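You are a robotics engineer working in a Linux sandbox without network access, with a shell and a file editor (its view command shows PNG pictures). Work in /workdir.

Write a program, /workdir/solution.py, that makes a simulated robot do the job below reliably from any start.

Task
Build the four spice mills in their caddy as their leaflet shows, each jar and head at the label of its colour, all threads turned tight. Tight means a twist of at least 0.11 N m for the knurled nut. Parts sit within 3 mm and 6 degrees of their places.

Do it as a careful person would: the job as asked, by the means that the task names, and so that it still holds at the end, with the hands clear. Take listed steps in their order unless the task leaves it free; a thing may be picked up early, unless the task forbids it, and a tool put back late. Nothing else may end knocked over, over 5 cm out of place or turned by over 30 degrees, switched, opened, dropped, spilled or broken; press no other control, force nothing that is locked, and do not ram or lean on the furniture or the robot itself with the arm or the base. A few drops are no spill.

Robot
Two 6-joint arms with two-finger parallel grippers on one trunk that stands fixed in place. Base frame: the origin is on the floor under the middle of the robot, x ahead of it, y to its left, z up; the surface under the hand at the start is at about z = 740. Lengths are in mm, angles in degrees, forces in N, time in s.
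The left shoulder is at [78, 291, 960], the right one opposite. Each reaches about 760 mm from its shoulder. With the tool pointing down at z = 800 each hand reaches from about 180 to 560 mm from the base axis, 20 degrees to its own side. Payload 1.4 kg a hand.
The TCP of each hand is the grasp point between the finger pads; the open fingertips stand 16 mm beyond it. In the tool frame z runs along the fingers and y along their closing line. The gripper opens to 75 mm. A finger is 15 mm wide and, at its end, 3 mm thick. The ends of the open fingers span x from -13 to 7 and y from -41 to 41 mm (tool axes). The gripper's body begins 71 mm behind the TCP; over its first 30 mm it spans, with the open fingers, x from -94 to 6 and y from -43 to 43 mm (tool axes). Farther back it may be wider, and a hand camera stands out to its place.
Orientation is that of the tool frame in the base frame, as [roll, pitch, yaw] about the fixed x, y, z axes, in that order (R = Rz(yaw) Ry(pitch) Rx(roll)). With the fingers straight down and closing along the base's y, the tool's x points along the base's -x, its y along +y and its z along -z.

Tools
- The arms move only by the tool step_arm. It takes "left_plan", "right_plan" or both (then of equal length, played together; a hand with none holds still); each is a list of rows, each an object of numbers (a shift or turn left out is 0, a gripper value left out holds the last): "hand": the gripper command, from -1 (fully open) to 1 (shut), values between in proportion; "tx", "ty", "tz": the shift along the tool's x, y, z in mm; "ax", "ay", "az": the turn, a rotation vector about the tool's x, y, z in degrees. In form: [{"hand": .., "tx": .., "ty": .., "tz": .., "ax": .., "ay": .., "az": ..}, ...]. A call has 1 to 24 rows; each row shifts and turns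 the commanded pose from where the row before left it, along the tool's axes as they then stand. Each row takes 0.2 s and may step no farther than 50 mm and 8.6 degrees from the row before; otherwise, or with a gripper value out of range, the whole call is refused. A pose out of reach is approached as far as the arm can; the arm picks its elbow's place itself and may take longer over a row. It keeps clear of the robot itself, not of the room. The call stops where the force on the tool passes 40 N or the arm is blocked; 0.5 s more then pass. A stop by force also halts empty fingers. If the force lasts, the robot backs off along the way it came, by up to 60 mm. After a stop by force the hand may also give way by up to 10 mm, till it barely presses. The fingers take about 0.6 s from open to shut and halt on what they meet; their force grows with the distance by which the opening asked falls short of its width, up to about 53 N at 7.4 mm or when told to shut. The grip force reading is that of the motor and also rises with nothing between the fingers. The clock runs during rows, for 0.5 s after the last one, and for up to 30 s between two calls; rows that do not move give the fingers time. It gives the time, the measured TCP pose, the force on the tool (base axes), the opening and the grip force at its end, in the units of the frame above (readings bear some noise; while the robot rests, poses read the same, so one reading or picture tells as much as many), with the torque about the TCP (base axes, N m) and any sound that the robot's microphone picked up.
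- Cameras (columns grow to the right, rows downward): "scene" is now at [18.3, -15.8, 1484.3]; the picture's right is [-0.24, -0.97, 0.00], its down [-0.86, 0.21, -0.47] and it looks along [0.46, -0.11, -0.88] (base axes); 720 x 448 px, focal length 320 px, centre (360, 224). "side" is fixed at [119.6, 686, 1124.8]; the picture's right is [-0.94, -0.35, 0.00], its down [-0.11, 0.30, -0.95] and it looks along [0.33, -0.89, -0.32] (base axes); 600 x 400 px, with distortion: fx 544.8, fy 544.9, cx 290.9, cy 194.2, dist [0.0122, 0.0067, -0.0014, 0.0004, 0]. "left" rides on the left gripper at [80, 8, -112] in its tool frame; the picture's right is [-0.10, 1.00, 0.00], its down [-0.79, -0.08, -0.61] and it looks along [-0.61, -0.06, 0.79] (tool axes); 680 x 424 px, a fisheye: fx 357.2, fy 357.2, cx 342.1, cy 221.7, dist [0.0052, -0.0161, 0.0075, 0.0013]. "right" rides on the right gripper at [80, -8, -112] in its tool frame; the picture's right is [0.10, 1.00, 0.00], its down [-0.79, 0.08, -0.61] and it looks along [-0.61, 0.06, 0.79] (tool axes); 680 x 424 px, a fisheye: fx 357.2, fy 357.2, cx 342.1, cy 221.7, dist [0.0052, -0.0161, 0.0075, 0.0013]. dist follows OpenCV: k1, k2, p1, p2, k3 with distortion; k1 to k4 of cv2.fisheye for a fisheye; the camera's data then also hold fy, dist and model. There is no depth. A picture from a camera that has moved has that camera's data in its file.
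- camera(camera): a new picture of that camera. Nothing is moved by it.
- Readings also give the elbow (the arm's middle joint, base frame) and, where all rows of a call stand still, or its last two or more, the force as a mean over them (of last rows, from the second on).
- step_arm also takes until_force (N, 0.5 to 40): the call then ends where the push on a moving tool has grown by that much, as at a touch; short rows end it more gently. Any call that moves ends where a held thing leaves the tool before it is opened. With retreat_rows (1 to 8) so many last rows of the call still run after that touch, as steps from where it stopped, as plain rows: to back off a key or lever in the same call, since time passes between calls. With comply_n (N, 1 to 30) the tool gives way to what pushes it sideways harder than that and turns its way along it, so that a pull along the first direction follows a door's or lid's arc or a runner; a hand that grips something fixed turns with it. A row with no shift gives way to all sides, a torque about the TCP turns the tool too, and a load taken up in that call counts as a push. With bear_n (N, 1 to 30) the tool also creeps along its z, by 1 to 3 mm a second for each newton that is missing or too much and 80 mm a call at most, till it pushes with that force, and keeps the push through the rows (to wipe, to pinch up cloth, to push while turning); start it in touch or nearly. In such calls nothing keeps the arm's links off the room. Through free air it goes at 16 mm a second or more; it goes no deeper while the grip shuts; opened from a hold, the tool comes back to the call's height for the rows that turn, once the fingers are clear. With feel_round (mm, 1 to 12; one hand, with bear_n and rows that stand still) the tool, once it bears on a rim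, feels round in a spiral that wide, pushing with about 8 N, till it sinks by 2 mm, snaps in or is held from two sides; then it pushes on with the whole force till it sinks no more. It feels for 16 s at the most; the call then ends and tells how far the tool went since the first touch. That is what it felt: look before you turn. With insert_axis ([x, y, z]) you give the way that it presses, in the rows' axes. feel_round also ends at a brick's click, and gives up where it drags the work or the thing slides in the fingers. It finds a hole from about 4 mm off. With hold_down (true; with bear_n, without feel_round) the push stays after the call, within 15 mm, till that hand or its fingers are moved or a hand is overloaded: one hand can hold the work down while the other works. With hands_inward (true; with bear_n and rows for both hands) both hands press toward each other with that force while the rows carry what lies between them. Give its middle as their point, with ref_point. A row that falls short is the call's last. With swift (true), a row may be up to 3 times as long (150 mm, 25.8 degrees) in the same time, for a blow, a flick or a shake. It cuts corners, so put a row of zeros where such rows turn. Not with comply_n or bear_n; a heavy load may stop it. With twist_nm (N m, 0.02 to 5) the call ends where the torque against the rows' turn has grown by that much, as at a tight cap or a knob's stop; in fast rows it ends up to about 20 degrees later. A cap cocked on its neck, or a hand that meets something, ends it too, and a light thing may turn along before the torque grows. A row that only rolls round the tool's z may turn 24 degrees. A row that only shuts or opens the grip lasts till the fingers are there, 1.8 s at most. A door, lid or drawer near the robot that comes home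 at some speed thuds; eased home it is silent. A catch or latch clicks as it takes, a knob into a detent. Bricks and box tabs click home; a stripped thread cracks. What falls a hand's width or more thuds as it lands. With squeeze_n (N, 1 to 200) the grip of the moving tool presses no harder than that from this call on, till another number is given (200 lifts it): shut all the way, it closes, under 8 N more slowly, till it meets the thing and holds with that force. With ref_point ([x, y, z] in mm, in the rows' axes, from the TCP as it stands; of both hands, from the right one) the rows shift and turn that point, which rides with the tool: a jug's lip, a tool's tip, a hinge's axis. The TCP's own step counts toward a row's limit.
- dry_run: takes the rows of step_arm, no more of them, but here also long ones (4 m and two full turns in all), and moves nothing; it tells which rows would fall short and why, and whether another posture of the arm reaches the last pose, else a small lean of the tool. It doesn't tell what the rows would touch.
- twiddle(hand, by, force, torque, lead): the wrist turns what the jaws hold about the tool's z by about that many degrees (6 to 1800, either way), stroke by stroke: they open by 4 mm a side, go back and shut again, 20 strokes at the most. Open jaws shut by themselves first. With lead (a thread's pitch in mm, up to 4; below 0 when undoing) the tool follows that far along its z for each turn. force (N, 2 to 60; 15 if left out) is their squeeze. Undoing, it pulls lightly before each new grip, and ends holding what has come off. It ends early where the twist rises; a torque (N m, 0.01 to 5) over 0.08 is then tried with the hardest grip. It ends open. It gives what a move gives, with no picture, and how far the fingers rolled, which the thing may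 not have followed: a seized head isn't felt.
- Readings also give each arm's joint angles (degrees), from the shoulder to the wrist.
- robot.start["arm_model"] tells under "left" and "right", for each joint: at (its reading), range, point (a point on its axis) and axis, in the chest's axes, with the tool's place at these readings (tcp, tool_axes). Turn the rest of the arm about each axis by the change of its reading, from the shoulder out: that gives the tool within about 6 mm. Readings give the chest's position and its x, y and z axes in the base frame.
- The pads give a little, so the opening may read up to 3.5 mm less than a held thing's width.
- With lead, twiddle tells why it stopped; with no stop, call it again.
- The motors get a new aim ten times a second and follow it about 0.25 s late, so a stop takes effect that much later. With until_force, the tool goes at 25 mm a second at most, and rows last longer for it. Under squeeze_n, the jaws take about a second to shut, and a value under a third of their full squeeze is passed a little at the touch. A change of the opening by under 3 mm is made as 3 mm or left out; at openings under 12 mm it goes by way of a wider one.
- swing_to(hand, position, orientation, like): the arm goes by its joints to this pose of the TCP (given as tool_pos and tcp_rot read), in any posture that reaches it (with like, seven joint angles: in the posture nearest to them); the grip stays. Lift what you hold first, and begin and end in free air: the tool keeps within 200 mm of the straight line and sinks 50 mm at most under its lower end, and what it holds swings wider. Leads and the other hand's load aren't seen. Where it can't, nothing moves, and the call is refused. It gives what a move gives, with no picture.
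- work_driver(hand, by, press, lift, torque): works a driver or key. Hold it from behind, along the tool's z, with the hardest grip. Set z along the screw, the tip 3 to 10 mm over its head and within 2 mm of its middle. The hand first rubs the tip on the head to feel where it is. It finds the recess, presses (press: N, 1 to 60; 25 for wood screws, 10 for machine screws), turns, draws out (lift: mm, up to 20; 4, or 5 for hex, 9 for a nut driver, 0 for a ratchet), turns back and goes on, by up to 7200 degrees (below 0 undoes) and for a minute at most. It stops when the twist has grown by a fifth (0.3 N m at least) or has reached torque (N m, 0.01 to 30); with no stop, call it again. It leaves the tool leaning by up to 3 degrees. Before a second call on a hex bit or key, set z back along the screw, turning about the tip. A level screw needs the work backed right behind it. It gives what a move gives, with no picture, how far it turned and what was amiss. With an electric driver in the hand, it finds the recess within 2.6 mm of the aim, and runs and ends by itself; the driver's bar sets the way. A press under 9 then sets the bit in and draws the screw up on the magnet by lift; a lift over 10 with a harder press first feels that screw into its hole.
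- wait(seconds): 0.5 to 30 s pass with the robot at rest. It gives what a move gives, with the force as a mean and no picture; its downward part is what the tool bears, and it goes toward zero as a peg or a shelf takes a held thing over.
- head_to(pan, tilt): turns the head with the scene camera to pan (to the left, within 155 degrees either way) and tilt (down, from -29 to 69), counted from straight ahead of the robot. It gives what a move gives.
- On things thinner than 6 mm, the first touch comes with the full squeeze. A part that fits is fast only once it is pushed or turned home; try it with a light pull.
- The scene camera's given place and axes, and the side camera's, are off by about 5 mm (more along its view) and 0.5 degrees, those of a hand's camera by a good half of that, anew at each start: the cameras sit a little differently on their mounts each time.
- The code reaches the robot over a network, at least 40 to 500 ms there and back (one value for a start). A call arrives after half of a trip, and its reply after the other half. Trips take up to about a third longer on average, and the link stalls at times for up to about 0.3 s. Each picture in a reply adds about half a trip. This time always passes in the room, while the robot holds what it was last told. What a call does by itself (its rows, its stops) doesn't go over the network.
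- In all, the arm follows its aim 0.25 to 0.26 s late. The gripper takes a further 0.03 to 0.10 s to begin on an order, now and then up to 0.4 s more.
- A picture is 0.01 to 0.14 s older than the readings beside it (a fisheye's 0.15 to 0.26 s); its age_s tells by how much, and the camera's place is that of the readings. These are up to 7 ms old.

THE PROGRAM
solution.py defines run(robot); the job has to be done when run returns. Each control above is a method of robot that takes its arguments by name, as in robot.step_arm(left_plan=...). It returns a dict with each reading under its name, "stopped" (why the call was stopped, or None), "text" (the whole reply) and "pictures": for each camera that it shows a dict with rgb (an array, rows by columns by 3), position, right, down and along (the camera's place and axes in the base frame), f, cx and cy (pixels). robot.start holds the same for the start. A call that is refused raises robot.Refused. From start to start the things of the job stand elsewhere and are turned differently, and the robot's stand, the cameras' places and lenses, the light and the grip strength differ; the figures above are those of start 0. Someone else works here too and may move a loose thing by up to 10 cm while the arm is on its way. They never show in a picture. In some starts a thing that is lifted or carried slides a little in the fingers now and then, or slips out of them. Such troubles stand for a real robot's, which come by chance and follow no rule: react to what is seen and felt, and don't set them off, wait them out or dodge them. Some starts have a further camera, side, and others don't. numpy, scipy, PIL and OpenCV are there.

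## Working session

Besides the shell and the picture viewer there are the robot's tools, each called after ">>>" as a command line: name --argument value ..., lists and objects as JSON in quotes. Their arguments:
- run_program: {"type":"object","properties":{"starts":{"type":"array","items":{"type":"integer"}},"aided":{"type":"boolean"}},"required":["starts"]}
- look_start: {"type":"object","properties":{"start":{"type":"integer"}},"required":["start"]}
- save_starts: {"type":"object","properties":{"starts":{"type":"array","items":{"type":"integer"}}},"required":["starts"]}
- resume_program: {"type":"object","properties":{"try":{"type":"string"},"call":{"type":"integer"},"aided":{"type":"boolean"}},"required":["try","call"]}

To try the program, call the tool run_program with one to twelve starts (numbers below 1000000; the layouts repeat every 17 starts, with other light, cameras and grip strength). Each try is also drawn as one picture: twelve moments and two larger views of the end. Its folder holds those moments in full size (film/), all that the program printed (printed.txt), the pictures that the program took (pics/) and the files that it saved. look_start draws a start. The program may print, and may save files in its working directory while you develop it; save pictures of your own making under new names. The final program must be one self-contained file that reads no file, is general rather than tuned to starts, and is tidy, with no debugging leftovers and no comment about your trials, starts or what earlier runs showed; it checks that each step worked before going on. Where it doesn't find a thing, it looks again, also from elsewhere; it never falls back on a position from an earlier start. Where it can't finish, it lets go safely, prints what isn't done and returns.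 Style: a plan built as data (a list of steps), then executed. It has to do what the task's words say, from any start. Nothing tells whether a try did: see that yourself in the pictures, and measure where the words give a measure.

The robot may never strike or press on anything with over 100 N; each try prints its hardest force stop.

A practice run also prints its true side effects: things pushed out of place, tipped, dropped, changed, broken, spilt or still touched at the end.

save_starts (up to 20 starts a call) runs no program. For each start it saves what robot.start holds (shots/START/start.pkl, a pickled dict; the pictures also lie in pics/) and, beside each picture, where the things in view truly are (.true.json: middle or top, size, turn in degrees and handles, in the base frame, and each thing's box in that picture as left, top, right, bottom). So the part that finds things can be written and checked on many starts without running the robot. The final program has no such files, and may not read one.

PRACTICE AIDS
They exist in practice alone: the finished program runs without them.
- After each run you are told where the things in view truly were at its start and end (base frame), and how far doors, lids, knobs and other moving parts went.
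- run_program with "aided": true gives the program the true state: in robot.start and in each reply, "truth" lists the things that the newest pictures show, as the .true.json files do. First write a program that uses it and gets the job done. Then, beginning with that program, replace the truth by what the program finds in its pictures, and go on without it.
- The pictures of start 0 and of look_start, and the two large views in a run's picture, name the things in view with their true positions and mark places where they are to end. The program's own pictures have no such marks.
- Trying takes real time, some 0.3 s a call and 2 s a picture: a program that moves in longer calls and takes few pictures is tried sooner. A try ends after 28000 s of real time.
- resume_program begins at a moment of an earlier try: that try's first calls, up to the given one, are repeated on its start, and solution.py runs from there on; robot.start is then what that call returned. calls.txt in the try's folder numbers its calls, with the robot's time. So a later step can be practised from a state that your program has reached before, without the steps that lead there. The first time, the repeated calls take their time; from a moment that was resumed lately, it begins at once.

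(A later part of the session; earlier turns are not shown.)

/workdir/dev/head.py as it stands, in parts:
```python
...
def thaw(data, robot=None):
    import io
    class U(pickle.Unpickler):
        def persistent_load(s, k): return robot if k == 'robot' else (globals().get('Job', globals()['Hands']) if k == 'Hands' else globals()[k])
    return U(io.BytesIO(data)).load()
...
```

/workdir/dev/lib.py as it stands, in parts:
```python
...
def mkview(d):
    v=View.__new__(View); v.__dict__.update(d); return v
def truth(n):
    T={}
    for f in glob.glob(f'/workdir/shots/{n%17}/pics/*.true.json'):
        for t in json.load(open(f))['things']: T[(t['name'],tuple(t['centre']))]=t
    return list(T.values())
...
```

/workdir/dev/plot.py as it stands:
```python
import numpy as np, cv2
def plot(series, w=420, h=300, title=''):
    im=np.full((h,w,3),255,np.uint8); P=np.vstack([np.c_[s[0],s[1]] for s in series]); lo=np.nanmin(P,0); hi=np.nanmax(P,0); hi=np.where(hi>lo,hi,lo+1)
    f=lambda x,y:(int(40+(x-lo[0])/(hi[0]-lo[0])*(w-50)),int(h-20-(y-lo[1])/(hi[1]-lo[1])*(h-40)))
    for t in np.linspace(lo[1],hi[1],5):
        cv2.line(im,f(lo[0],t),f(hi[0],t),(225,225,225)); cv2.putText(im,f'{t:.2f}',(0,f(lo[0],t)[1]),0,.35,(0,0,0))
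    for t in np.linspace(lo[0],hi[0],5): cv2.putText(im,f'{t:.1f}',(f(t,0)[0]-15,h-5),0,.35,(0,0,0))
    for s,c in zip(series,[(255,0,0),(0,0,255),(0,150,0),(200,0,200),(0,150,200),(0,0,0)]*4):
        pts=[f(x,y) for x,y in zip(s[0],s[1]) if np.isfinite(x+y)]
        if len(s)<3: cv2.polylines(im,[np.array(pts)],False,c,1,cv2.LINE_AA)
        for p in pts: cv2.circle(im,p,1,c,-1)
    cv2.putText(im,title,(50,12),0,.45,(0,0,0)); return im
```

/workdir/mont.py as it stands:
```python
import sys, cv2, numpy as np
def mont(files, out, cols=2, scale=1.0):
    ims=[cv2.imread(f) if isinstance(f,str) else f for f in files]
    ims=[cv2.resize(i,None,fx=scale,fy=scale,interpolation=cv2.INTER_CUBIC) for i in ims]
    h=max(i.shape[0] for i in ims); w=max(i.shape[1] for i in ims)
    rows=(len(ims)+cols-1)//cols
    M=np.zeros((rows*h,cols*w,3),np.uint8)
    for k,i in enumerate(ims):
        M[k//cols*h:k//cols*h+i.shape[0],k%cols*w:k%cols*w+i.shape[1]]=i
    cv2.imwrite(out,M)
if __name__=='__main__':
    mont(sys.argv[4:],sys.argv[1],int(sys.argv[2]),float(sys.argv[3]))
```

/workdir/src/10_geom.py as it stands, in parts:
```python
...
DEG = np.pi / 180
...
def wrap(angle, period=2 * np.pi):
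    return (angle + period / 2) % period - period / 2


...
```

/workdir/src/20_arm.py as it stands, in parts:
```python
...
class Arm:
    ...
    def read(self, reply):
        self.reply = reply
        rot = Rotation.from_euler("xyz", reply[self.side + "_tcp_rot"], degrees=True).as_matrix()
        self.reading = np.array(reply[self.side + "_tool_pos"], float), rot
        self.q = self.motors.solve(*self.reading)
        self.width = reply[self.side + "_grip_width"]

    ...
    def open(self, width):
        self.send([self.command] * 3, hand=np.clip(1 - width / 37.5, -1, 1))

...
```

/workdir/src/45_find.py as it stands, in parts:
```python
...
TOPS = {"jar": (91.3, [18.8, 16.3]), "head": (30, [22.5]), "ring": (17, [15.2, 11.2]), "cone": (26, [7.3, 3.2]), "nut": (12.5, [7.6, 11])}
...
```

>>> run_program --starts '[0,1,2,3,5,6,7,10,11,13,14,16]'

```text
start 0: the program ran to its end; ended at 214 s after 84 calls; force stops 0; side effects: none; picture: runs/011_start0/film.png
truly, at the start (base frame, mm): sea salt mill jar middle [302.0, 121.0, 800.0], turned 19.0 degrees; grinding ring middle [317.0, -74.0, 748.0], turned 53.0 degrees; grinding cone middle [381.0, 158.0, 753.0], turned 89.0 degrees; blue mill head middle [507.0, -449.0, 755.0], turned 173.0 degrees; pink salt mill jar middle [440.0, 61.0, 800.0], turned 29.0 degrees; grinding ring middle [293.0, -205.0, 748.0], turned 17.0 degrees; grinding cone middle [387.0, -94.0, 753.0], turned -2.0 degrees; red mill head middle [327.0, -434.0, 755.0], turned -162.0 degrees; pepper mill jar middle [486.0, 155.0, 800.0], turned 94.0 degrees; grinding ring middle [366.0, -200.0, 748.0], turned -107.0 degrees; grinding cone middle [383.0, -154.0, 753.0], turned -85.0 degrees; black mill head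 middle [300.0, -509.0, 755.0], turned -161.0 degrees; dill seed mill jar middle [315.0, 30.0, 800.0], turned -5.0 degrees; grinding ring middle [351.0, -328.0, 748.0], turned 72.0 degrees; grinding cone middle [345.0, -263.0, 753.0], turned -92.0 degrees; green mill head middle [433.0, -404.0, 755.0], turned -177.0 degrees
truly, at the end (base frame, mm): sea salt mill jar middle [302.0, 121.0, 800.0], turned 19.0 degrees; grinding ring middle [317.0, -74.0, 748.0], turned 53.0 degrees; grinding cone middle [381.0, 158.0, 753.0], turned 89.0 degrees; blue mill head middle [507.0, -449.0, 755.0], turned 173.0 degrees; pink salt mill jar middle [440.0, 61.0, 800.0], turned 29.0 degrees; grinding ring middle [293.0, -205.0, 748.0], turned 17.0 degrees; grinding cone middle [387.0, -94.0, 753.0], turned -2.0 degrees; red mill head middle [327.0, -434.0, 755.0], turned -162.0 degrees; pepper mill jar middle [486.0, 155.0, 800.0], turned 94.0 degrees; grinding ring middle [366.0, -200.0, 748.0], turned -107.0 degrees; grinding cone middle [383.0, -154.0, 753.0], turned -85.0 degrees; black mill head middle [300.0, -509.0, 755.0], turned -161.0 degrees; dill seed mill jar middle [315.0, 30.0, 800.0], turned -5.0 degrees; grinding ring middle [351.0, -328.0, 748.0], turned 72.0 degrees; grinding cone middle [345.0, -263.0, 753.0], turned -92.0 degrees; green mill head middle [433.0, -404.0, 755.0], turned -177.0 degrees
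36 views [4, 4, 4, 4, 4]

start 1: the program ran to its end; ended at 214 s after 81 calls; force stops 0; side effects: none; picture: runs/011_start1/film.png
truly, at the start (base frame, mm): sea salt mill jar middle [361.0, 144.0, 800.0], turned 45.0 degrees; grinding ring middle [380.0, -309.0, 748.0], turned 94.0 degrees; grinding cone middle [295.0, -306.0, 753.0], turned -55.0 degrees; blue mill head middle [507.0, -446.0, 755.0], turned -69.0 degrees; pink salt mill jar middle [348.0, -35.0, 800.0], turned -69.0 degrees; grinding ring middle [518.0, 128.0, 748.0], turned -19.0 degrees; grinding cone middle [280.0, 99.0, 753.0], turned 15.0 degrees; red mill head middle [339.0, -367.0, 755.0], turned -84.0 degrees; pepper mill jar middle [590.0, 111.0, 800.0], turned -30.0 degrees; grinding ring middle [373.0, -256.0, 748.0], turned 7.0 degrees; grinding cone middle [469.0, 35.0, 753.0], turned -21.0 degrees; black mill head middle [354.0, -459.0, 755.0], turned 63.0 degrees; dill seed mill jar middle [338.0, 41.0, 800.0], turned -99.0 degrees; grinding ring middle [329.0, -144.0, 748.0], turned -120.0 degrees; grinding cone middle [274.0, -157.0, 753.0], turned -64.0 degrees; green mill head middle [434.0, -430.0, 755.0], turned -77.0 degrees
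truly, at the end (base frame, mm): sea salt mill jar middle [361.0, 144.0, 800.0], turned 45.0 degrees; grinding ring middle [380.0, -309.0, 748.0], turned 94.0 degrees; grinding cone middle [295.0, -306.0, 753.0], turned -55.0 degrees; blue mill head middle [507.0, -446.0, 755.0], turned -69.0 degrees; pink salt mill jar middle [348.0, -35.0, 800.0], turned -69.0 degrees; grinding ring middle [518.0, 128.0, 748.0], turned -19.0 degrees; grinding cone middle [280.0, 99.0, 753.0], turned 15.0 degrees; red mill head middle [339.0, -367.0, 755.0], turned -84.0 degrees; pepper mill jar middle [590.0, 111.0, 800.0], turned -30.0 degrees; grinding ring middle [373.0, -256.0, 748.0], turned 7.0 degrees; grinding cone middle [469.0, 35.0, 753.0], turned -21.0 degrees; black mill head middle [354.0, -459.0, 755.0], turned 63.0 degrees; dill seed mill jar middle [338.0, 41.0, 800.0], turned -99.0 degrees; grinding ring middle [329.0, -144.0, 748.0], turned -120.0 degrees; grinding cone middle [274.0, -157.0, 753.0], turned -64.0 degrees; green mill head middle [434.0, -430.0, 755.0], turned -77.0 degrees
36 views [4, 4, 4, 4, 4]

start 2: the program ran to its end; ended at 206 s after 78 calls; force stops 0; side effects: none; picture: runs/011_start2/film.png
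truly, at the start (base frame, mm): sea salt mill jar middle [369.0, 230.0, 800.0], turned -165.0 degrees; grinding ring middle [497.0, 143.0, 748.0], turned -157.0 degrees; grinding cone middle [538.0, 33.0, 753.0], turned -177.0 degrees; blue mill head middle [450.0, -376.0, 755.0], turned 143.0 degrees; pink salt mill jar middle [411.0, 152.0, 800.0], turned 157.0 degrees; grinding ring middle [320.0, -44.0, 748.0], turned 82.0 degrees; grinding cone middle [314.0, 9.0, 753.0], turned -162.0 degrees; red mill head middle [345.0, -249.0, 755.0], turned -139.0 degrees; pepper mill jar middle [551.0, 221.0, 800.0], turned 40.0 degrees; grinding ring middle [278.0, 204.0, 748.0], turned 2.0 degrees; grinding cone middle [374.0, 73.0, 753.0], turned -110.0 degrees; black mill head middle [333.0, -391.0, 755.0], turned 69.0 degrees; dill seed mill jar middle [303.0, 73.0, 800.0], turned -88.0 degrees; grinding ring middle [385.0, -177.0, 748.0], turned -67.0 degrees; grinding cone middle [317.0, -176.0, 753.0], turned -3.0 degrees; green mill head middle [470.0, -295.0, 755.0], turned -81.0 degrees
truly, at the end (base frame, mm): sea salt mill jar middle [369.0, 230.0, 800.0], turned -165.0 degrees; grinding ring middle [497.0, 143.0, 748.0], turned -157.0 degrees; grinding cone middle [538.0, 33.0, 753.0], turned -177.0 degrees; blue mill head middle [450.0, -376.0, 755.0], turned 143.0 degrees; pink salt mill jar middle [411.0, 152.0, 800.0], turned 157.0 degrees; grinding ring middle [320.0, -44.0, 748.0], turned 82.0 degrees; grinding cone middle [314.0, 9.0, 753.0], turned -162.0 degrees; red mill head middle [345.0, -249.0, 755.0], turned -139.0 degrees; pepper mill jar middle [551.0, 221.0, 800.0], turned 40.0 degrees; grinding ring middle [278.0, 204.0, 748.0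], turned 2.0 degrees; grinding cone middle [374.0, 73.0, 753.0], turned -110.0 degrees; black mill head middle [333.0, -391.0, 755.0], turned 69.0 degrees; dill seed mill jar middle [303.0, 73.0, 800.0], turned -88.0 degrees; grinding ring middle [385.0, -177.0, 748.0], turned -67.0 degrees; grinding cone middle [317.0, -176.0, 753.0], turned -3.0 degrees; green mill head middle [470.0, -295.0, 755.0], turned -81.0 degrees
33 views [4, 4, 4, 4, 4]

start 3: the program ran to its end; ended at 287 s after 94 calls; force stops 0; side effects: none; picture: runs/011_start3/film.png
truly, at the start (base frame, mm): sea salt mill jar middle [422.0, 143.0, 800.0], turned 80.0 degrees; grinding ring middle [620.0, 40.0, 748.0], turned -88.0 degrees; grinding cone middle [408.0, -339.0, 753.0], turned 151.0 degrees; blue mill head middle [715.0, -457.0, 755.0], turned -18.0 degrees; pink salt mill jar middle [537.0, 77.0, 800.0], turned 5.0 degrees; grinding ring middle [687.0, 133.0, 748.0], turned 143.0 degrees; grinding cone middle [372.0, 54.0, 753.0], turned 146.0 degrees; red mill head middle [432.0, -410.0, 755.0], turned 168.0 degrees; pepper mill jar middle [579.0, 164.0, 800.0], turned -89.0 degrees; grinding ring middle [413.0, -262.0, 748.0], turned 3.0 degrees; grinding cone middle [453.0, -345.0, 753.0], turned -119.0 degrees; black mill head middle [393.0, -509.0, 755.0], turned 12.0 degrees; dill seed mill jar middle [434.0, 60.0, 800.0], turned -81.0 degrees; grinding ring middle [626.0, -413.0, 748.0], turned -48.0 degrees; grinding cone middle [415.0, -21.0, 753.0], turned 178.0 degrees; green mill head middle [521.0, -400.0, 755.0], turned -157.0 degrees
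truly, at the end (base frame, mm): sea salt mill jar middle [422.0, 143.0, 800.0], turned 80.0 degrees; grinding ring middle [620.0, 40.0, 748.0], turned -88.0 degrees; grinding cone middle [408.0, -339.0, 753.0], turned 151.0 degrees; blue mill head middle [715.0, -457.0, 755.0], turned -18.0 degrees; pink salt mill jar middle [537.0, 77.0, 800.0], turned 5.0 degrees; grinding ring middle [687.0, 133.0, 748.0], turned 143.0 degrees; grinding cone middle [372.0, 54.0, 753.0], turned 146.0 degrees; red mill head middle [432.0, -410.0, 755.0], turned 168.0 degrees; pepper mill jar middle [579.0, 164.0, 800.0], turned -89.0 degrees; grinding ring middle [413.0, -262.0, 748.0], turned 3.0 degrees; grinding cone middle [453.0, -345.0, 753.0], turned -119.0 degrees; black mill head middle [393.0, -509.0, 755.0], turned 12.0 degrees; dill seed mill jar middle [434.0, 60.0, 800.0], turned -81.0 degrees; grinding ring middle [626.0, -413.0, 748.0], turned -48.0 degrees; grinding cone middle [415.0, -21.0, 753.0], turned 178.0 degrees; green mill head middle [521.0, -400.0, 755.0], turned -157.0 degrees
39 views [4, 4, 4, 4, 4]

start 5: the program ran to its end; ended at 214 s after 84 calls; force stops 0; side effects: none; picture: runs/011_start5/film.png
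truly, at the start (base frame, mm): sea salt mill jar middle [338.0, 116.0, 800.0], turned -8.0 degrees; grinding ring middle [542.0, -146.0, 748.0], turned 88.0 degrees; grinding cone middle [404.0, 175.0, 753.0], turned -75.0 degrees; blue mill head middle [518.0, -461.0, 755.0], turned -143.0 degrees; pink salt mill jar middle [416.0, 61.0, 800.0], turned -125.0 degrees; grinding ring middle [323.0, -277.0, 748.0], turned 119.0 degrees; grinding cone middle [508.0, 136.0, 753.0], turned 52.0 degrees; red mill head middle [339.0, -346.0, 755.0], turned 79.0 degrees; pepper mill jar middle [604.0, 136.0, 800.0], turned 154.0 degrees; grinding ring middle [524.0, 53.0, 748.0], turned -142.0 degrees; grinding cone middle [376.0, -180.0, 753.0], turned -19.0 degrees; black mill head middle [281.0, -476.0, 755.0], turned -32.0 degrees; dill seed mill jar middle [313.0, 33.0, 800.0], turned -94.0 degrees; grinding ring middle [590.0, -470.0, 748.0], turned 131.0 degrees; grinding cone middle [282.0, 128.0, 753.0], turned 100.0 degrees; green mill head middle [408.0, -415.0, 755.0], turned -88.0 degrees
truly, at the end (base frame, mm): sea salt mill jar middle [338.0, 116.0, 800.0], turned -8.0 degrees; grinding ring middle [542.0, -146.0, 748.0], turned 88.0 degrees; grinding cone middle [404.0, 175.0, 753.0], turned -75.0 degrees; blue mill head middle [518.0, -461.0, 755.0], turned -143.0 degrees; pink salt mill jar middle [416.0, 61.0, 800.0], turned -125.0 degrees; grinding ring middle [323.0, -277.0, 748.0], turned 119.0 degrees; grinding cone middle [508.0, 136.0, 753.0], turned 52.0 degrees; red mill head middle [339.0, -346.0, 755.0], turned 79.0 degrees; pepper mill jar middle [604.0, 136.0, 800.0], turned 154.0 degrees; grinding ring middle [524.0, 53.0, 748.0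], turned -142.0 degrees; grinding cone middle [376.0, -180.0, 753.0], turned -19.0 degrees; black mill head middle [281.0, -476.0, 755.0], turned -32.0 degrees; dill seed mill jar middle [313.0, 33.0, 800.0], turned -94.0 degrees; grinding ring middle [590.0, -470.0, 748.0], turned 131.0 degrees; grinding cone middle [282.0, 128.0, 753.0], turned 100.0 degrees; green mill head middle [408.0, -415.0, 755.0], turned -88.0 degrees
36 views [4, 4, 4, 4, 4]

start 6: the program crashed; ended at 139 s after 54 calls; force stops 0; side effects: none; picture: runs/011_start6/film.png
truly, at the start (base frame, mm): sea salt mill jar middle [311.0, 209.0, 800.0], turned 124.0 degrees; grinding ring middle [456.0, 251.0, 748.0], turned -163.0 degrees; grinding cone middle [542.0, 171.0, 753.0], turned -147.0 degrees; blue mill head middle [525.0, -304.0, 755.0], turned -18.0 degrees; pink salt mill jar middle [408.0, 130.0, 800.0], turned -127.0 degrees; grinding ring middle [475.0, 154.0, 748.0], turned -168.0 degrees; grinding cone middle [430.0, 195.0, 753.0], turned 84.0 degrees; red mill head middle [308.0, -178.0, 755.0], turned 156.0 degrees; pepper mill jar middle [544.0, 257.0, 800.0], turned -154.0 degrees; grinding ring middle [351.0, -100.0, 748.0], turned -115.0 degrees; grinding cone middle [386.0, 4.0, 753.0], turned -25.0 degrees; black mill head middle [331.0, -334.0, 755.0], turned 43.0 degrees; dill seed mill jar middle [317.0, 110.0, 800.0], turned 171.0 degrees; grinding ring middle [296.0, -14.0, 748.0], turned -160.0 degrees; grinding cone middle [271.0, -247.0, 753.0], turned 43.0 degrees; green mill head middle [431.0, -287.0, 755.0], turned -75.0 degrees
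truly, at the end (base frame, mm): sea salt mill jar middle [311.0, 209.0, 800.0], turned 124.0 degrees; grinding ring middle [456.0, 251.0, 748.0], turned -163.0 degrees; grinding cone middle [542.0, 171.0, 753.0], turned -147.0 degrees; blue mill head middle [525.0, -304.0, 755.0], turned -18.0 degrees; pink salt mill jar middle [408.0, 130.0, 800.0], turned -127.0 degrees; grinding ring middle [475.0, 154.0, 748.0], turned -168.0 degrees; grinding cone middle [430.0, 195.0, 753.0], turned 84.0 degrees; red mill head middle [308.0, -178.0, 755.0], turned 156.0 degrees; pepper mill jar middle [544.0, 257.0, 800.0], turned -154.0 degrees; grinding ring middle [351.0, -100.0, 748.0], turned -115.0 degrees; grinding cone middle [386.0, 4.0, 753.0], turned -25.0 degrees; black mill head middle [331.0, -334.0, 755.0], turned 43.0 degrees; dill seed mill jar middle [317.0, 110.0, 800.0], turned 171.0 degrees; grinding ring middle [296.0, -14.0, 748.0], turned -160.0 degrees; grinding cone middle [271.0, -247.0, 753.0], turned 43.0 degrees; green mill head middle [431.0, -287.0, 755.0], turned -75.0 degrees
Traceback (most recent call last):
  File "solution.py", line 1163, in run
    views = job.survey()
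  File "solution.py", line 1134, in survey
    views += self.look_at(place, good, 260)
             ~~~~~~~~~~~~^^^^^^^^^^^^^^^^^^
  File "solution.py", line 1075, in look_at
    self.travel(arm, tcp[k], rot[k], 75)
    ~~~~~~~~~~~^^^^^^^^^^^^^^^^^^^^^^^^^
  File "solution.py", line 1046, in travel
    arm.sweep(*goals, ends[1], hand=None if width is None else 1 - width / 37.5)
    ~~~~~~~~~^^^^^^^^^^^^^^^^^^^^^^^^^^^^^^^^^^^^^^^^^^^^^^^^^^^^^^^^^^^^^^^^^^^
  File "solution.py", line 360, in sweep
    self.follow(path[1:-1] + [end + (before - end) * share for share in (0.4, 0.12, 0, 0)], hand, free=False)
    ~~~~~~~~~~~^^^^^^^^^^^^^^^^^^^^^^^^^^^^^^^^^^^^^^^^^^^^^^^^^^^^^^^^^^^^^^^^^^^^^^^^^^^^^^^^^^^^^^^^^^^^^^
  File "solution.py", line 347, in follow
    self.send(commands, hand, **options)
    ~~~~~~~~~^^^^^^^^^^^^^^^^^^^^^^^^^^^
  File "solution.py", line 326, in send
    raise Trouble(f"the {self.side} arm was stopped: {why}")
<run_path>.Trouble: the left arm was stopped: left hand out of reach, approached as far as the arm can

start 7: the program ran to its end; ended at 298 s after 99 calls; force stops 0; side effects: none; picture: runs/011_start7/film.png
truly, at the start (base frame, mm): sea salt mill jar middle [295.0, 196.0, 800.0], turned -137.0 degrees; grinding ring middle [377.0, -160.0, 748.0], turned -5.0 degrees; grinding cone middle [530.0, 168.0, 753.0], turned 139.0 degrees; blue mill head middle [613.0, -415.0, 755.0], turned -100.0 degrees; pink salt mill jar middle [528.0, 102.0, 800.0], turned -168.0 degrees; grinding ring middle [459.0, 102.0, 748.0], turned 60.0 degrees; grinding cone middle [290.0, -176.0, 753.0], turned -180.0 degrees; red mill head middle [276.0, -356.0, 755.0], turned -8.0 degrees; pepper mill jar middle [635.0,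 143.0, 800.0], turned -9.0 degrees; grinding ring middle [338.0, -305.0, 748.0], turned -172.0 degrees; grinding cone middle [541.0, -134.0, 753.0], turned 103.0 degrees; black mill head middle [321.0, -437.0, 755.0], turned 112.0 degrees; dill seed mill jar middle [369.0, 104.0, 800.0], turned 120.0 degrees; grinding ring middle [380.0, -253.0, 748.0], turned 93.0 degrees; grinding cone middle [306.0, -236.0, 753.0], turned 22.0 degrees; green mill head middle [436.0, -352.0, 755.0], turned -50.0 degrees
truly, at the end (base frame, mm): sea salt mill jar middle [295.0, 196.0, 800.0], turned -137.0 degrees; grinding ring middle [377.0, -160.0, 748.0], turned -5.0 degrees; grinding cone middle [530.0, 168.0, 753.0], turned 139.0 degrees; blue mill head middle [613.0, -415.0, 755.0], turned -100.0 degrees; pink salt mill jar middle [528.0, 102.0, 800.0], turned -168.0 degrees; grinding ring middle [459.0, 102.0, 748.0], turned 60.0 degrees; grinding cone middle [290.0, -176.0, 753.0], turned -180.0 degrees; red mill head middle [276.0, -356.0, 755.0], turned -8.0 degrees; pepper mill jar middle [635.0, 143.0, 800.0], turned -9.0 degrees; grinding ring middle [338.0, -305.0, 748.0], turned -172.0 degrees; grinding cone middle [541.0, -134.0, 753.0], turned 103.0 degrees; black mill head middle [321.0, -437.0, 755.0], turned 112.0 degrees; dill seed mill jar middle [369.0, 104.0, 800.0], turned 120.0 degrees; grinding ring middle [380.0, -253.0, 748.0], turned 93.0 degrees; grinding cone middle [306.0, -236.0, 753.0], turned 22.0 degrees; green mill head middle [436.0, -352.0, 755.0], turned -50.0 degrees
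39 views [4, 4, 4, 4, 3]

start 10: the program ran to its end; ended at 209 s after 82 calls; force stops 0; side effects: none; picture: runs/011_start10/film.png
truly, at the start (base frame, mm): sea salt mill jar middle [445.0, 123.0, 800.0], turned 48.0 degrees; grinding ring middle [624.0, 153.0, 748.0], turned -141.0 degrees; grinding cone middle [626.0, 86.0, 753.0], turned -112.0 degrees; blue mill head middle [603.0, -496.0, 755.0], turned 45.0 degrees; pink salt mill jar middle [510.0, 37.0, 800.0], turned 169.0 degrees; grinding ring middle [377.0, -416.0, 748.0], turned 161.0 degrees; grinding cone middle [473.0, -130.0, 753.0], turned 145.0 degrees; red mill head middle [458.0, -411.0, 755.0], turned -92.0 degrees; pepper mill jar middle [710.0, 101.0, 800.0], turned -134.0 degrees; grinding ring middle [608.0, -425.0, 748.0], turned 130.0 degrees; grinding cone middle [412.0, -315.0, 753.0], turned 127.0 degrees; black mill head middle [417.0, -486.0, 755.0], turned 25.0 degrees; dill seed mill jar middle [408.0, 25.0, 800.0], turned 22.0 degrees; grinding ring middle [469.0, -332.0, 748.0], turned -61.0 degrees; grinding cone middle [473.0, -193.0, 753.0], turned 128.0 degrees; green mill head middle [539.0, -389.0, 755.0], turned -90.0 degrees
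truly, at the end (base frame, mm): sea salt mill jar middle [445.0, 123.0, 800.0], turned 48.0 degrees; grinding ring middle [624.0, 153.0, 748.0], turned -141.0 degrees; grinding cone middle [626.0, 86.0, 753.0], turned -112.0 degrees; blue mill head middle [603.0, -496.0, 755.0], turned 45.0 degrees; pink salt mill jar middle [510.0, 37.0, 800.0], turned 169.0 degrees; grinding ring middle [377.0, -416.0, 748.0], turned 161.0 degrees; grinding cone middle [473.0, -130.0, 753.0], turned 145.0 degrees; red mill head middle [458.0, -411.0, 755.0], turned -92.0 degrees; pepper mill jar middle [710.0, 101.0, 800.0], turned -134.0 degrees; grinding ring middle [608.0, -425.0, 748.0], turned 130.0 degrees; grinding cone middle [412.0, -315.0, 753.0], turned 127.0 degrees; black mill head middle [417.0, -486.0, 755.0], turned 25.0 degrees; dill seed mill jar middle [408.0, 25.0, 800.0], turned 22.0 degrees; grinding ring middle [469.0, -332.0, 748.0], turned -61.0 degrees; grinding cone middle [473.0, -193.0, 753.0], turned 128.0 degrees; green mill head middle [539.0, -389.0, 755.0], turned -90.0 degrees
36 views [4, 4, 4, 4, 4]

start 11: the program ran to its end; ended at 229 s after 90 calls; force stops 0; side effects: none; picture: runs/011_start11/film.png
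truly, at the start (base frame, mm): sea salt mill jar middle [417.0, 250.0, 800.0], turned -106.0 degrees; grinding ring middle [507.0, 172.0, 748.0], turned -180.0 degrees; grinding cone middle [432.0, -100.0, 753.0], turned -2.0 degrees; blue mill head middle [526.0, -367.0, 755.0], turned -168.0 degrees; pink salt mill jar middle [439.0, 170.0, 800.0], turned -112.0 degrees; grinding ring middle [369.0, -128.0, 748.0], turned 107.0 degrees; grinding cone middle [362.0, 184.0, 753.0], turned -93.0 degrees; red mill head middle [421.0, -297.0, 755.0], turned -142.0 degrees; pepper mill jar middle [517.0, 249.0, 800.0], turned -6.0 degrees; grinding ring middle [314.0, -275.0, 748.0], turned -132.0 degrees; grinding cone middle [316.0, -32.0, 753.0], turned 11.0 degrees; black mill head middle [419.0, -383.0, 755.0], turned -161.0 degrees; dill seed mill jar middle [369.0, 66.0, 800.0], turned -137.0 degrees; grinding ring middle [364.0, -27.0, 748.0], turned -125.0 degrees; grinding cone middle [593.0, -108.0, 753.0], turned 126.0 degrees; green mill head middle [523.0, -290.0, 755.0], turned 162.0 degrees
truly, at the end (base frame, mm): sea salt mill jar middle [417.0, 250.0, 800.0], turned -106.0 degrees; grinding ring middle [507.0, 172.0, 748.0], turned -180.0 degrees; grinding cone middle [432.0, -100.0, 753.0], turned -2.0 degrees; blue mill head middle [526.0, -367.0, 755.0], turned -168.0 degrees; pink salt mill jar middle [439.0, 170.0, 800.0], turned -112.0 degrees; grinding ring middle [369.0, -128.0, 748.0], turned 107.0 degrees; grinding cone middle [362.0, 184.0, 753.0], turned -93.0 degrees; red mill head middle [421.0, -297.0, 755.0], turned -142.0 degrees; pepper mill jar middle [517.0, 249.0, 800.0], turned -6.0 degrees; grinding ring middle [314.0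, -275.0, 748.0], turned -132.0 degrees; grinding cone middle [316.0, -32.0, 753.0], turned 11.0 degrees; black mill head middle [419.0, -383.0, 755.0], turned -161.0 degrees; dill seed mill jar middle [369.0, 66.0, 800.0], turned -137.0 degrees; grinding ring middle [364.0, -27.0, 748.0], turned -125.0 degrees; grinding cone middle [593.0, -108.0, 753.0], turned 126.0 degrees; green mill head middle [523.0, -290.0, 755.0], turned 162.0 degrees
38 views [4, 4, 4, 4, 4]

start 13: the program ran to its end; ended at 234 s after 85 calls; force stops 0; side effects: none; picture: runs/011_start13/film.png
truly, at the start (base frame, mm): sea salt mill jar middle [327.0, 194.0, 800.0], turned -111.0 degrees; grinding ring middle [632.0, 240.0, 748.0], turned -9.0 degrees; grinding cone middle [540.0, -83.0, 753.0], turned 27.0 degrees; blue mill head middle [564.0, -415.0, 755.0], turned -89.0 degrees; pink salt mill jar middle [445.0, 77.0, 800.0], turned -57.0 degrees; grinding ring middle [294.0, 62.0, 748.0], turned 54.0 degrees; grinding cone middle [453.0, 199.0, 753.0], turned -161.0 degrees; red mill head middle [317.0, -276.0, 755.0], turned -171.0 degrees; pepper mill jar middle [484.0, 147.0, 800.0], turned -1.0 degrees; grinding ring middle [338.0, -181.0, 748.0], turned -62.0 degrees; grinding cone middle [352.0, 11.0, 753.0], turned -97.0 degrees; black mill head middle [323.0, -357.0, 755.0], turned -65.0 degrees; dill seed mill jar middle [365.0, 102.0, 800.0], turned -80.0 degrees; grinding ring middle [442.0, -412.0, 748.0], turned 104.0 degrees; grinding cone middle [355.0, -95.0, 753.0], turned -143.0 degrees; green mill head middle [413.0, -344.0, 755.0], turned 58.0 degrees
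truly, at the end (base frame, mm): sea salt mill jar middle [327.0, 194.0, 800.0], turned -111.0 degrees; grinding ring middle [632.0, 240.0, 748.0], turned -9.0 degrees; grinding cone middle [540.0, -83.0, 753.0], turned 27.0 degrees; blue mill head middle [564.0, -415.0, 755.0], turned -89.0 degrees; pink salt mill jar middle [445.0, 77.0, 800.0], turned -57.0 degrees; grinding ring middle [294.0, 62.0, 748.0], turned 54.0 degrees; grinding cone middle [453.0, 199.0, 753.0], turned -161.0 degrees; red mill head middle [317.0, -276.0, 755.0], turned -171.0 degrees; pepper mill jar middle [484.0, 147.0, 800.0], turned -1.0 degrees; grinding ring middle [338.0, -181.0, 748.0], turned -62.0 degrees; grinding cone middle [352.0, 11.0, 753.0], turned -97.0 degrees; black mill head middle [323.0, -357.0, 755.0], turned -65.0 degrees; dill seed mill jar middle [365.0, 102.0, 800.0], turned -80.0 degrees; grinding ring middle [442.0, -412.0, 748.0], turned 104.0 degrees; grinding cone middle [355.0, -95.0, 753.0], turned -143.0 degrees; green mill head middle [413.0, -344.0, 755.0], turned 58.0 degrees
35 views [4, 4, 4, 4, 4]

start 14: the program crashed; ended at 143 s after 60 calls; force stops 0; side effects: none; picture: runs/011_start14/film.png
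truly, at the start (base frame, mm): sea salt mill jar middle [320.0, 226.0, 800.0], turned -96.0 degrees; grinding ring middle [505.0, 207.0, 748.0], turned 92.0 degrees; grinding cone middle [280.0, 125.0, 753.0], turned -161.0 degrees; blue mill head middle [516.0, -405.0, 755.0], turned -70.0 degrees; pink salt mill jar middle [440.0, 166.0, 800.0], turned -14.0 degrees; grinding ring middle [295.0, 19.0, 748.0], turned 4.0 degrees; grinding cone middle [433.0, 228.0, 753.0], turned 175.0 degrees; red mill head middle [348.0, -222.0, 755.0], turned 12.0 degrees; pepper mill jar middle [632.0, 222.0, 800.0], turned -57.0 degrees; grinding ring middle [319.0, -38.0, 748.0], turned -80.0 degrees; grinding cone middle [523.0, -313.0, 753.0], turned 99.0 degrees; black mill head middle [362.0, -393.0, 755.0], turned 2.0 degrees; dill seed mill jar middle [351.0, 150.0, 800.0], turned -79.0 degrees; grinding ring middle [340.0, -138.0, 748.0], turned -99.0 degrees; grinding cone middle [541.0, -243.0, 753.0], turned -30.0 degrees; green mill head middle [435.0, -289.0, 755.0], turned -75.0 degrees
truly, at the end (base frame, mm): sea salt mill jar middle [320.0, 226.0, 800.0], turned -96.0 degrees; grinding ring middle [505.0, 207.0, 748.0], turned 92.0 degrees; grinding cone middle [280.0, 125.0, 753.0], turned -161.0 degrees; blue mill head middle [516.0, -405.0, 755.0], turned -70.0 degrees; pink salt mill jar middle [440.0, 166.0, 800.0], turned -14.0 degrees; grinding ring middle [295.0, 19.0, 748.0], turned 4.0 degrees; grinding cone middle [433.0, 228.0, 753.0], turned 175.0 degrees; red mill head middle [348.0, -222.0, 755.0], turned 12.0 degrees; pepper mill jar middle [632.0, 222.0, 800.0], turned -57.0 degrees; grinding ring middle [319.0, -38.0, 748.0], turned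 -80.0 degrees; grinding cone middle [523.0, -313.0, 753.0], turned 99.0 degrees; black mill head middle [362.0, -393.0, 755.0], turned 2.0 degrees; dill seed mill jar middle [351.0, 150.0, 800.0], turned -79.0 degrees; grinding ring middle [340.0, -138.0, 748.0], turned -99.0 degrees; grinding cone middle [541.0, -243.0, 753.0], turned -30.0 degrees; green mill head middle [435.0, -289.0, 755.0], turned -75.0 degrees
Traceback (most recent call last):
  File "solution.py", line 1163, in run
    views = job.survey()
  File "solution.py", line 1134, in survey
    views += self.look_at(place, good, 260)
             ~~~~~~~~~~~~^^^^^^^^^^^^^^^^^^
  File "solution.py", line 1075, in look_at
    self.travel(arm, tcp[k], rot[k], 75)
    ~~~~~~~~~~~^^^^^^^^^^^^^^^^^^^^^^^^^
  File "solution.py", line 1016, in travel
    self.park()
    ~~~~~~~~~^^
  File "solution.py", line 1050, in park
    self.travel(self.busy, *self.busy.aside)
    ~~~~~~~~~~~^^^^^^^^^^^^^^^^^^^^^^^^^^^^^
  File "solution.py", line 1018, in travel
    ends, balls = (arm.links(), arm.joints_for(tcp, rot)), self.balls(arm)
                                ~~~~~~~~~~~~~~^^^^^^^^^^
  File "solution.py", line 371, in joints_for
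    raise Trouble(f"a pose lies out of the {self.side} arm's reach")
<run_path>.Trouble: a pose lies out of the left arm's reach

start 16: the program ran to its end; ended at 365 s after 111 calls; force stops 0; side effects: none; picture: runs/011_start16/film.png
truly, at the start (base frame, mm): sea salt mill jar middle [400.0, 209.0, 800.0], turned -140.0 degrees; grinding ring middle [357.0, 42.0, 748.0], turned -113.0 degrees; grinding cone middle [357.0, 149.0, 753.0], turned -116.0 degrees; blue mill head middle [577.0, -423.0, 755.0], turned 72.0 degrees; pink salt mill jar middle [509.0, 140.0, 800.0], turned -106.0 degrees; grinding ring middle [441.0, -113.0, 748.0], turned -86.0 degrees; grinding cone middle [337.0, -179.0, 753.0], turned 172.0 degrees; red mill head middle [381.0, -346.0, 755.0], turned -39.0 degrees; pepper mill jar middle [488.0, 214.0, 800.0], turned -10.0 degrees; grinding ring middle [376.0, -100.0, 748.0], turned -96.0 degrees; grinding cone middle [387.0, -155.0, 753.0], turned -21.0 degrees; black mill head middle [361.0, -428.0, 755.0], turned -136.0 degrees; dill seed mill jar middle [418.0, 117.0, 800.0], turned -121.0 degrees; grinding ring middle [425.0, -270.0, 748.0], turned 57.0 degrees; grinding cone middle [340.0, -257.0, 753.0], turned -99.0 degrees; green mill head middle [477.0, -340.0, 755.0], turned -91.0 degrees
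truly, at the end (base frame, mm): sea salt mill jar middle [400.0, 209.0, 800.0], turned -140.0 degrees; grinding ring middle [357.0, 42.0, 748.0], turned -113.0 degrees; grinding cone middle [357.0, 149.0, 753.0], turned -116.0 degrees; blue mill head middle [577.0, -423.0, 755.0], turned 72.0 degrees; pink salt mill jar middle [509.0, 140.0, 800.0], turned -106.0 degrees; grinding ring middle [441.0, -113.0, 748.0], turned -86.0 degrees; grinding cone middle [337.0, -179.0, 753.0], turned 172.0 degrees; red mill head middle [381.0, -346.0, 755.0], turned -39.0 degrees; pepper mill jar middle [491.0, 214.0, 800.0], turned -15.0 degrees; grinding ring middle [376.0, -100.0, 748.0], turned -96.0 degrees; grinding cone middle [387.0, -155.0, 753.0], turned -21.0 degrees; black mill head middle [361.0, -428.0, 755.0], turned -136.0 degrees; dill seed mill jar middle [418.0, 117.0, 800.0], turned -121.0 degrees; grinding ring middle [425.0, -270.0, 748.0], turned 57.0 degrees; grinding cone middle [340.0, -257.0, 753.0], turned -99.0 degrees; green mill head middle [477.0, -340.0, 755.0], turned -91.0 degrees
45 views [2, 4, 4, 4, 4]
```

```bash
cd /workdir
for n in 16 7 6 14; do echo "== $n"; grep -a "calib\|level\|^.*\] jar\|^.*\] nut" runs/011_start$n/log.txt | cut -c1-260 | (head -5; [ $n = 7 ] && tail -3); done; tail -3 runs/011_start6/calls.txt
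cat > dev/s1.py <<'EOF'
from lib import *
def state(run,k=-1):
    f=sorted(glob.glob(f'/workdir/runs/{run}/state_*.pkl'))[k]; return thaw(open(f,'rb').read())
def views(run): return [mkview(d) for d in thaw(open(f'/workdir/runs/{run}/views.pkl','rb').read())]
if __name__=='__main__':
  for run in sorted(glob.glob('/workdir/runs/011_start*')):
    run=run.split('/')[-1]; n=int(run.split('start')[1])
    if not glob.glob(f'/workdir/runs/{run}/state_*.pkl'): continue
    j=state(run); T=truth(n); A=[];B=[];bad=[];dy=[]
    for t in j.room.things:
        c=[u for u in T if u['name'].endswith(t.kind)]
        if not c: continue
        u=min(c,key=lambda u:np.hypot(*(t.place[:2]-u['centre'][:2]))); A.append(t.place[:2]); B.append(u['centre'][:2])
        name={'sea':'blue','pink':'red','pepper':'black','dill':'green'}.get(u['name'].split()[0],u['name'].split()[0])
        if t.colour and name!=t.colour: bad.append(u['name'])
        if t.kind=='jar': dy.append(wrap(t.yaw/DEG-u['yaw'],90))
    A=np.array(A);B=np.array(B); M,_=cv2.estimateAffinePartial2D(A,B,ransacReprojThreshold=4); e=np.linalg.norm(A@M[:,:2].T+M[:,2]-B,axis=1)
    print(n,len(A),'err',e.mean().round(2),e.max().round(1),'scale',np.hypot(*M[0,:2]).round(4),'yaw',np.array(dy)+np.degrees(M[1,0]),bad,list(j.pockets),'min score',{k:round(min(t.score for t in j.room.things if t.kind==k),2) for k in TOPS})
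EOF
cd dev; python s1.py
```

```text
== 16
[52] calibration 0.62 0.59 [-0.61  0.99 -0.08 -0.46 -0.04 -0.62] [ 0.25  0.71 -0.54 -2.15 -0.59  2.89] [0.14 0.13 0.15]
[52] jar [([401.0, 214.0, 741.0], 1.14, 6), ([420.0, 122.0, 740.0], 1.07, 10), ([512.0, 146.0, 738.0], 1.05, 10), ([489.0, 220.0, 739.0], 0.86, 7), ([646.0, -151.0, 732.0], 0.35, 5), ([362.0, -351.0, 736.0], 0.29, 5)]
[52] nut [([542.0, -319.0, 738.0], 1.37, 4), ([387.0, -202.0, 741.0], 1.23, 11), ([427.0, 10.0, 740.0], 1.19, 10), ([567.0, 298.0, 742.0], 0.49, 3), ([352.0, 377.0, 743.0], 0.46, 2), ([595.0, 287.0, 742.0], 0.44, 3)]
[52] level [-0.67  0.07] [ 414.69 -191.75  740.77] [0.5, 1.6, -0.5, -0.6, -1.6, -1.4, 0.3, -0.0, 0.2, -0.8, 0.5, 0.0, -0.3, 0.4, -0.6, -0.4, 0.1, -0.0, -1.6, -0.3, -1.1]
[88] jar [([400.0, 214.0, 740.0], 1.08, 11), ([418.0, 122.0, 740.0], 1.05, 15), ([510.0, 146.0, 740.0], 0.83, 18), ([487.0, 220.0, 740.0], 0.73, 13), ([638.0, -151.0, 740.0], 0.26, 9), ([568.0, 325.0, 740.0], 0.23, 6)]
== 7
[52] calibration 0.67 0.65 [ 0.16  0.38 -0.38  0.23 -1.98  0.19] [-0.64  0.4   0.01  2.2   0.49 -0.93] [0.12 0.14 0.16]
[52] jar [([290.0, 192.0, 740.0], 1.16, 6), ([626.0, 134.0, 736.0], 1.09, 4), ([522.0, 94.0, 737.0], 1.03, 12), ([362.0, 98.0, 740.0], 0.98, 10), ([281.0, -449.0, 736.0], 0.38, 2), ([249.0, -336.0, 738.0], 0.29, 5)]
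[52] nut [([501.0, -330.0, 738.0], 1.51, 5), ([404.0, -454.0, 740.0], 1.4, 4), ([319.0, -133.0, 740.0], 1.13, 7), ([669.0, -230.0, 744.0], 0.58, 1), ([343.0, 290.0, 744.0], 0.47, 5), ([303.0, 366.0, 743.0], 0.45, 3)]
[52] level [-0.8  -0.26] [ 398.85 -213.06  740.06] [1.3, 2.5, 0.5, 0.4, -0.2, 0.6, 0.1, -0.2, -0.7, 0.2, 0.0, 0.4, 0.2, 0.3, -0.1, 0.2, -1.2, -0.6, -0.9, -1.3, -0.3]
[81] jar [([288.0, 191.0, 740.0], 1.02, 9), ([520.0, 94.0, 740.0], 0.98, 18), ([361.0, 98.0, 740.0], 0.94, 14), ([626.0, 134.0, 740.0], 0.93, 7), ([574.0, -254.0, 740.0], 0.3, 6), ([306.0, 290.0, 740.0], 0.25, 7)]
== 6
[52] calibration 0.62 0.56 [ 0.75  0.28 -0.07  1.32  0.73 -1.03] [-1.25 -0.12 -0.44  4.44 -2.54  0.47] [0.14 0.12 0.14]
[52] jar [([396.0, 129.0, 740.0], 1.21, 10), ([299.0, 208.0, 741.0], 1.2, 6), ([304.0, 110.0, 741.0], 1.05, 6), ([532.0, 255.0, 738.0], 1.02, 4), ([376.0, 334.0, 739.0], 0.39, 3), ([305.0, 326.0, 746.0], 0.36, 4)]
[52] nut [([442.0, -399.0, 738.0], 1.37, 6), ([615.0, -316.0, 738.0], 1.31, 2), ([349.0, -193.0, 740.0], 1.19, 9), ([256.0, -404.0, 741.0], 1.18, 3), ([695.0, 99.0, 738.0], 1.13, 1), ([674.0, 42.0, 739.0], 0.72, 1)]
[52] level [-0.68 -0.  ] [390.58 -59.6  739.48] [1.3, 2.5, 0.1, 0.2, 0.5, -0.3, -0.4, 0.1, -0.4, -0.2, 0.6, 0.2, 1.0, 0.4, -0.5, -0.4, -0.8, -0.9, -0.9, 1.7, -0.2, -0.4]
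== 14
[52] calibration 0.64 0.62 [ 0.48 -0.23 -0.97 -3.57 -0.67  4.67] [-0.57  0.55 -0.63 -2.13  0.41  1.19] [0.19 0.16 0.22]
[52] jar [([335.0, 222.0, 738.0], 1.23, 6), ([646.0, 214.0, 736.0], 1.19, 2), ([455.0, 160.0, 738.0], 1.13, 8), ([365.0, 146.0, 739.0], 0.97, 8), ([605.0, -116.0, 732.0], 0.31, 7), ([330.0, -283.0, 745.0], 0.3, 7)]
[52] nut [([436.0, -373.0, 740.0], 1.4, 4), ([626.0, -351.0, 740.0], 1.33, 2), ([309.0, -370.0, 741.0], 1.3, 5), ([576.0, -351.0, 739.0], 1.18, 5), ([703.0, 12.0, 738.0], 0.91, 1), ([563.0, 325.0, 740.0], 0.61, 3)]
[52] level [-0.53 -0.2 ] [ 424.75 -125.13  738.92] [1.8, 2.7, -0.1, 0.8, 0.1, 0.2, -0.1, -0.1, -0.2, -0.1, 0.6, 0.5, 0.5, -0.2, -0.8, -0.4, -0.6, -0.8, -0.2, 1.9, -0.1, 0.9]
52 107.6 s step_arm
53 138.1 s step_arm
54 138.9 s swing_to
0 16 err 0.41 0.8 scale 0.9994 yaw [ 0.29 -2.01 -0.31  1.89] [] ['blue', 'red', 'black', 'green'] min score {'jar': 0.98, 'head': 1.35, 'ring': 1.54, 'cone': 1.19, 'nut': 0.97}
1 16 err 0.54 1.3 scale 0.9991 yaw [ 0.27 -1.13  0.17 -1.83] [] ['blue', 'red', 'black', 'green'] min score {'jar': 0.89, 'head': 1.2, 'ring': 1.51, 'cone': 1.04, 'nut': 1.04}
10 16 err 0.82 2.4 scale 1.0 yaw [-0.09 -0.19  0.81 -1.19] [] ['blue', 'red', 'black', 'green'] min score {'jar': 0.82, 'head': 1.04, 'ring': 1.44, 'cone': 0.83, 'nut': 1.26}
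11 16 err 0.54 1.4 scale 1.0001 yaw [ 0.42  0.42  0.22 -1.58] [] ['blue', 'red', 'black', 'green'] min score {'jar': 0.91, 'head': 1.34, 'ring': 1.45, 'cone': 0.81, 'nut': 1.06}
13 16 err 0.55 1.4 scale 0.9986 yaw [-0.92  0.78 -0.22  2.78] [] ['blue', 'red', 'black', 'green'] min score {'jar': 0.93, 'head': 1.15, 'ring': 1.57, 'cone': 1.14, 'nut': 1.17}
16 14 err 0.55 1.4 scale 0.9983 yaw [-0.18  0.02] ['sea salt mill jar'] ['blue', 'red', 'black', 'green'] min score {'jar': 0.97, 'head': 1.21, 'ring': 1.45, 'cone': 1.22, 'nut': 0.99}
2 16 err 0.52 0.8 scale 0.9996 yaw [0.48 0.18 0.38 2.08] [] ['blue', 'red', 'black', 'green'] min score {'jar': 0.98, 'head': 1.17, 'ring': 1.62, 'cone': 1.01, 'nut': 1.01}
3 16 err 0.88 2.7 scale 1.0004 yaw [-0.05  0.05  0.35  1.25] [] ['blue', 'red', 'black', 'green'] min score {'jar': 0.81, 'head': 0.86, 'ring': 1.12, 'cone': 1.24, 'nut': 1.21}
5 16 err 0.5 0.8 scale 0.9986 yaw [0.45 0.05 0.35 0.05] [] ['blue', 'red', 'black', 'green'] min score {'jar': 0.95, 'head': 1.15, 'ring': 1.45, 'cone': 1.0, 'nut': 1.07}
7 16 err 0.65 1.5 scale 0.9998 yaw [ 0.21 -0.19 -1.29 -1.79] [] ['blue', 'red', 'black', 'green'] min score {'jar': 0.84, 'head': 1.2, 'ring': 1.63, 'cone': 0.83, 'nut': 1.09}
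```

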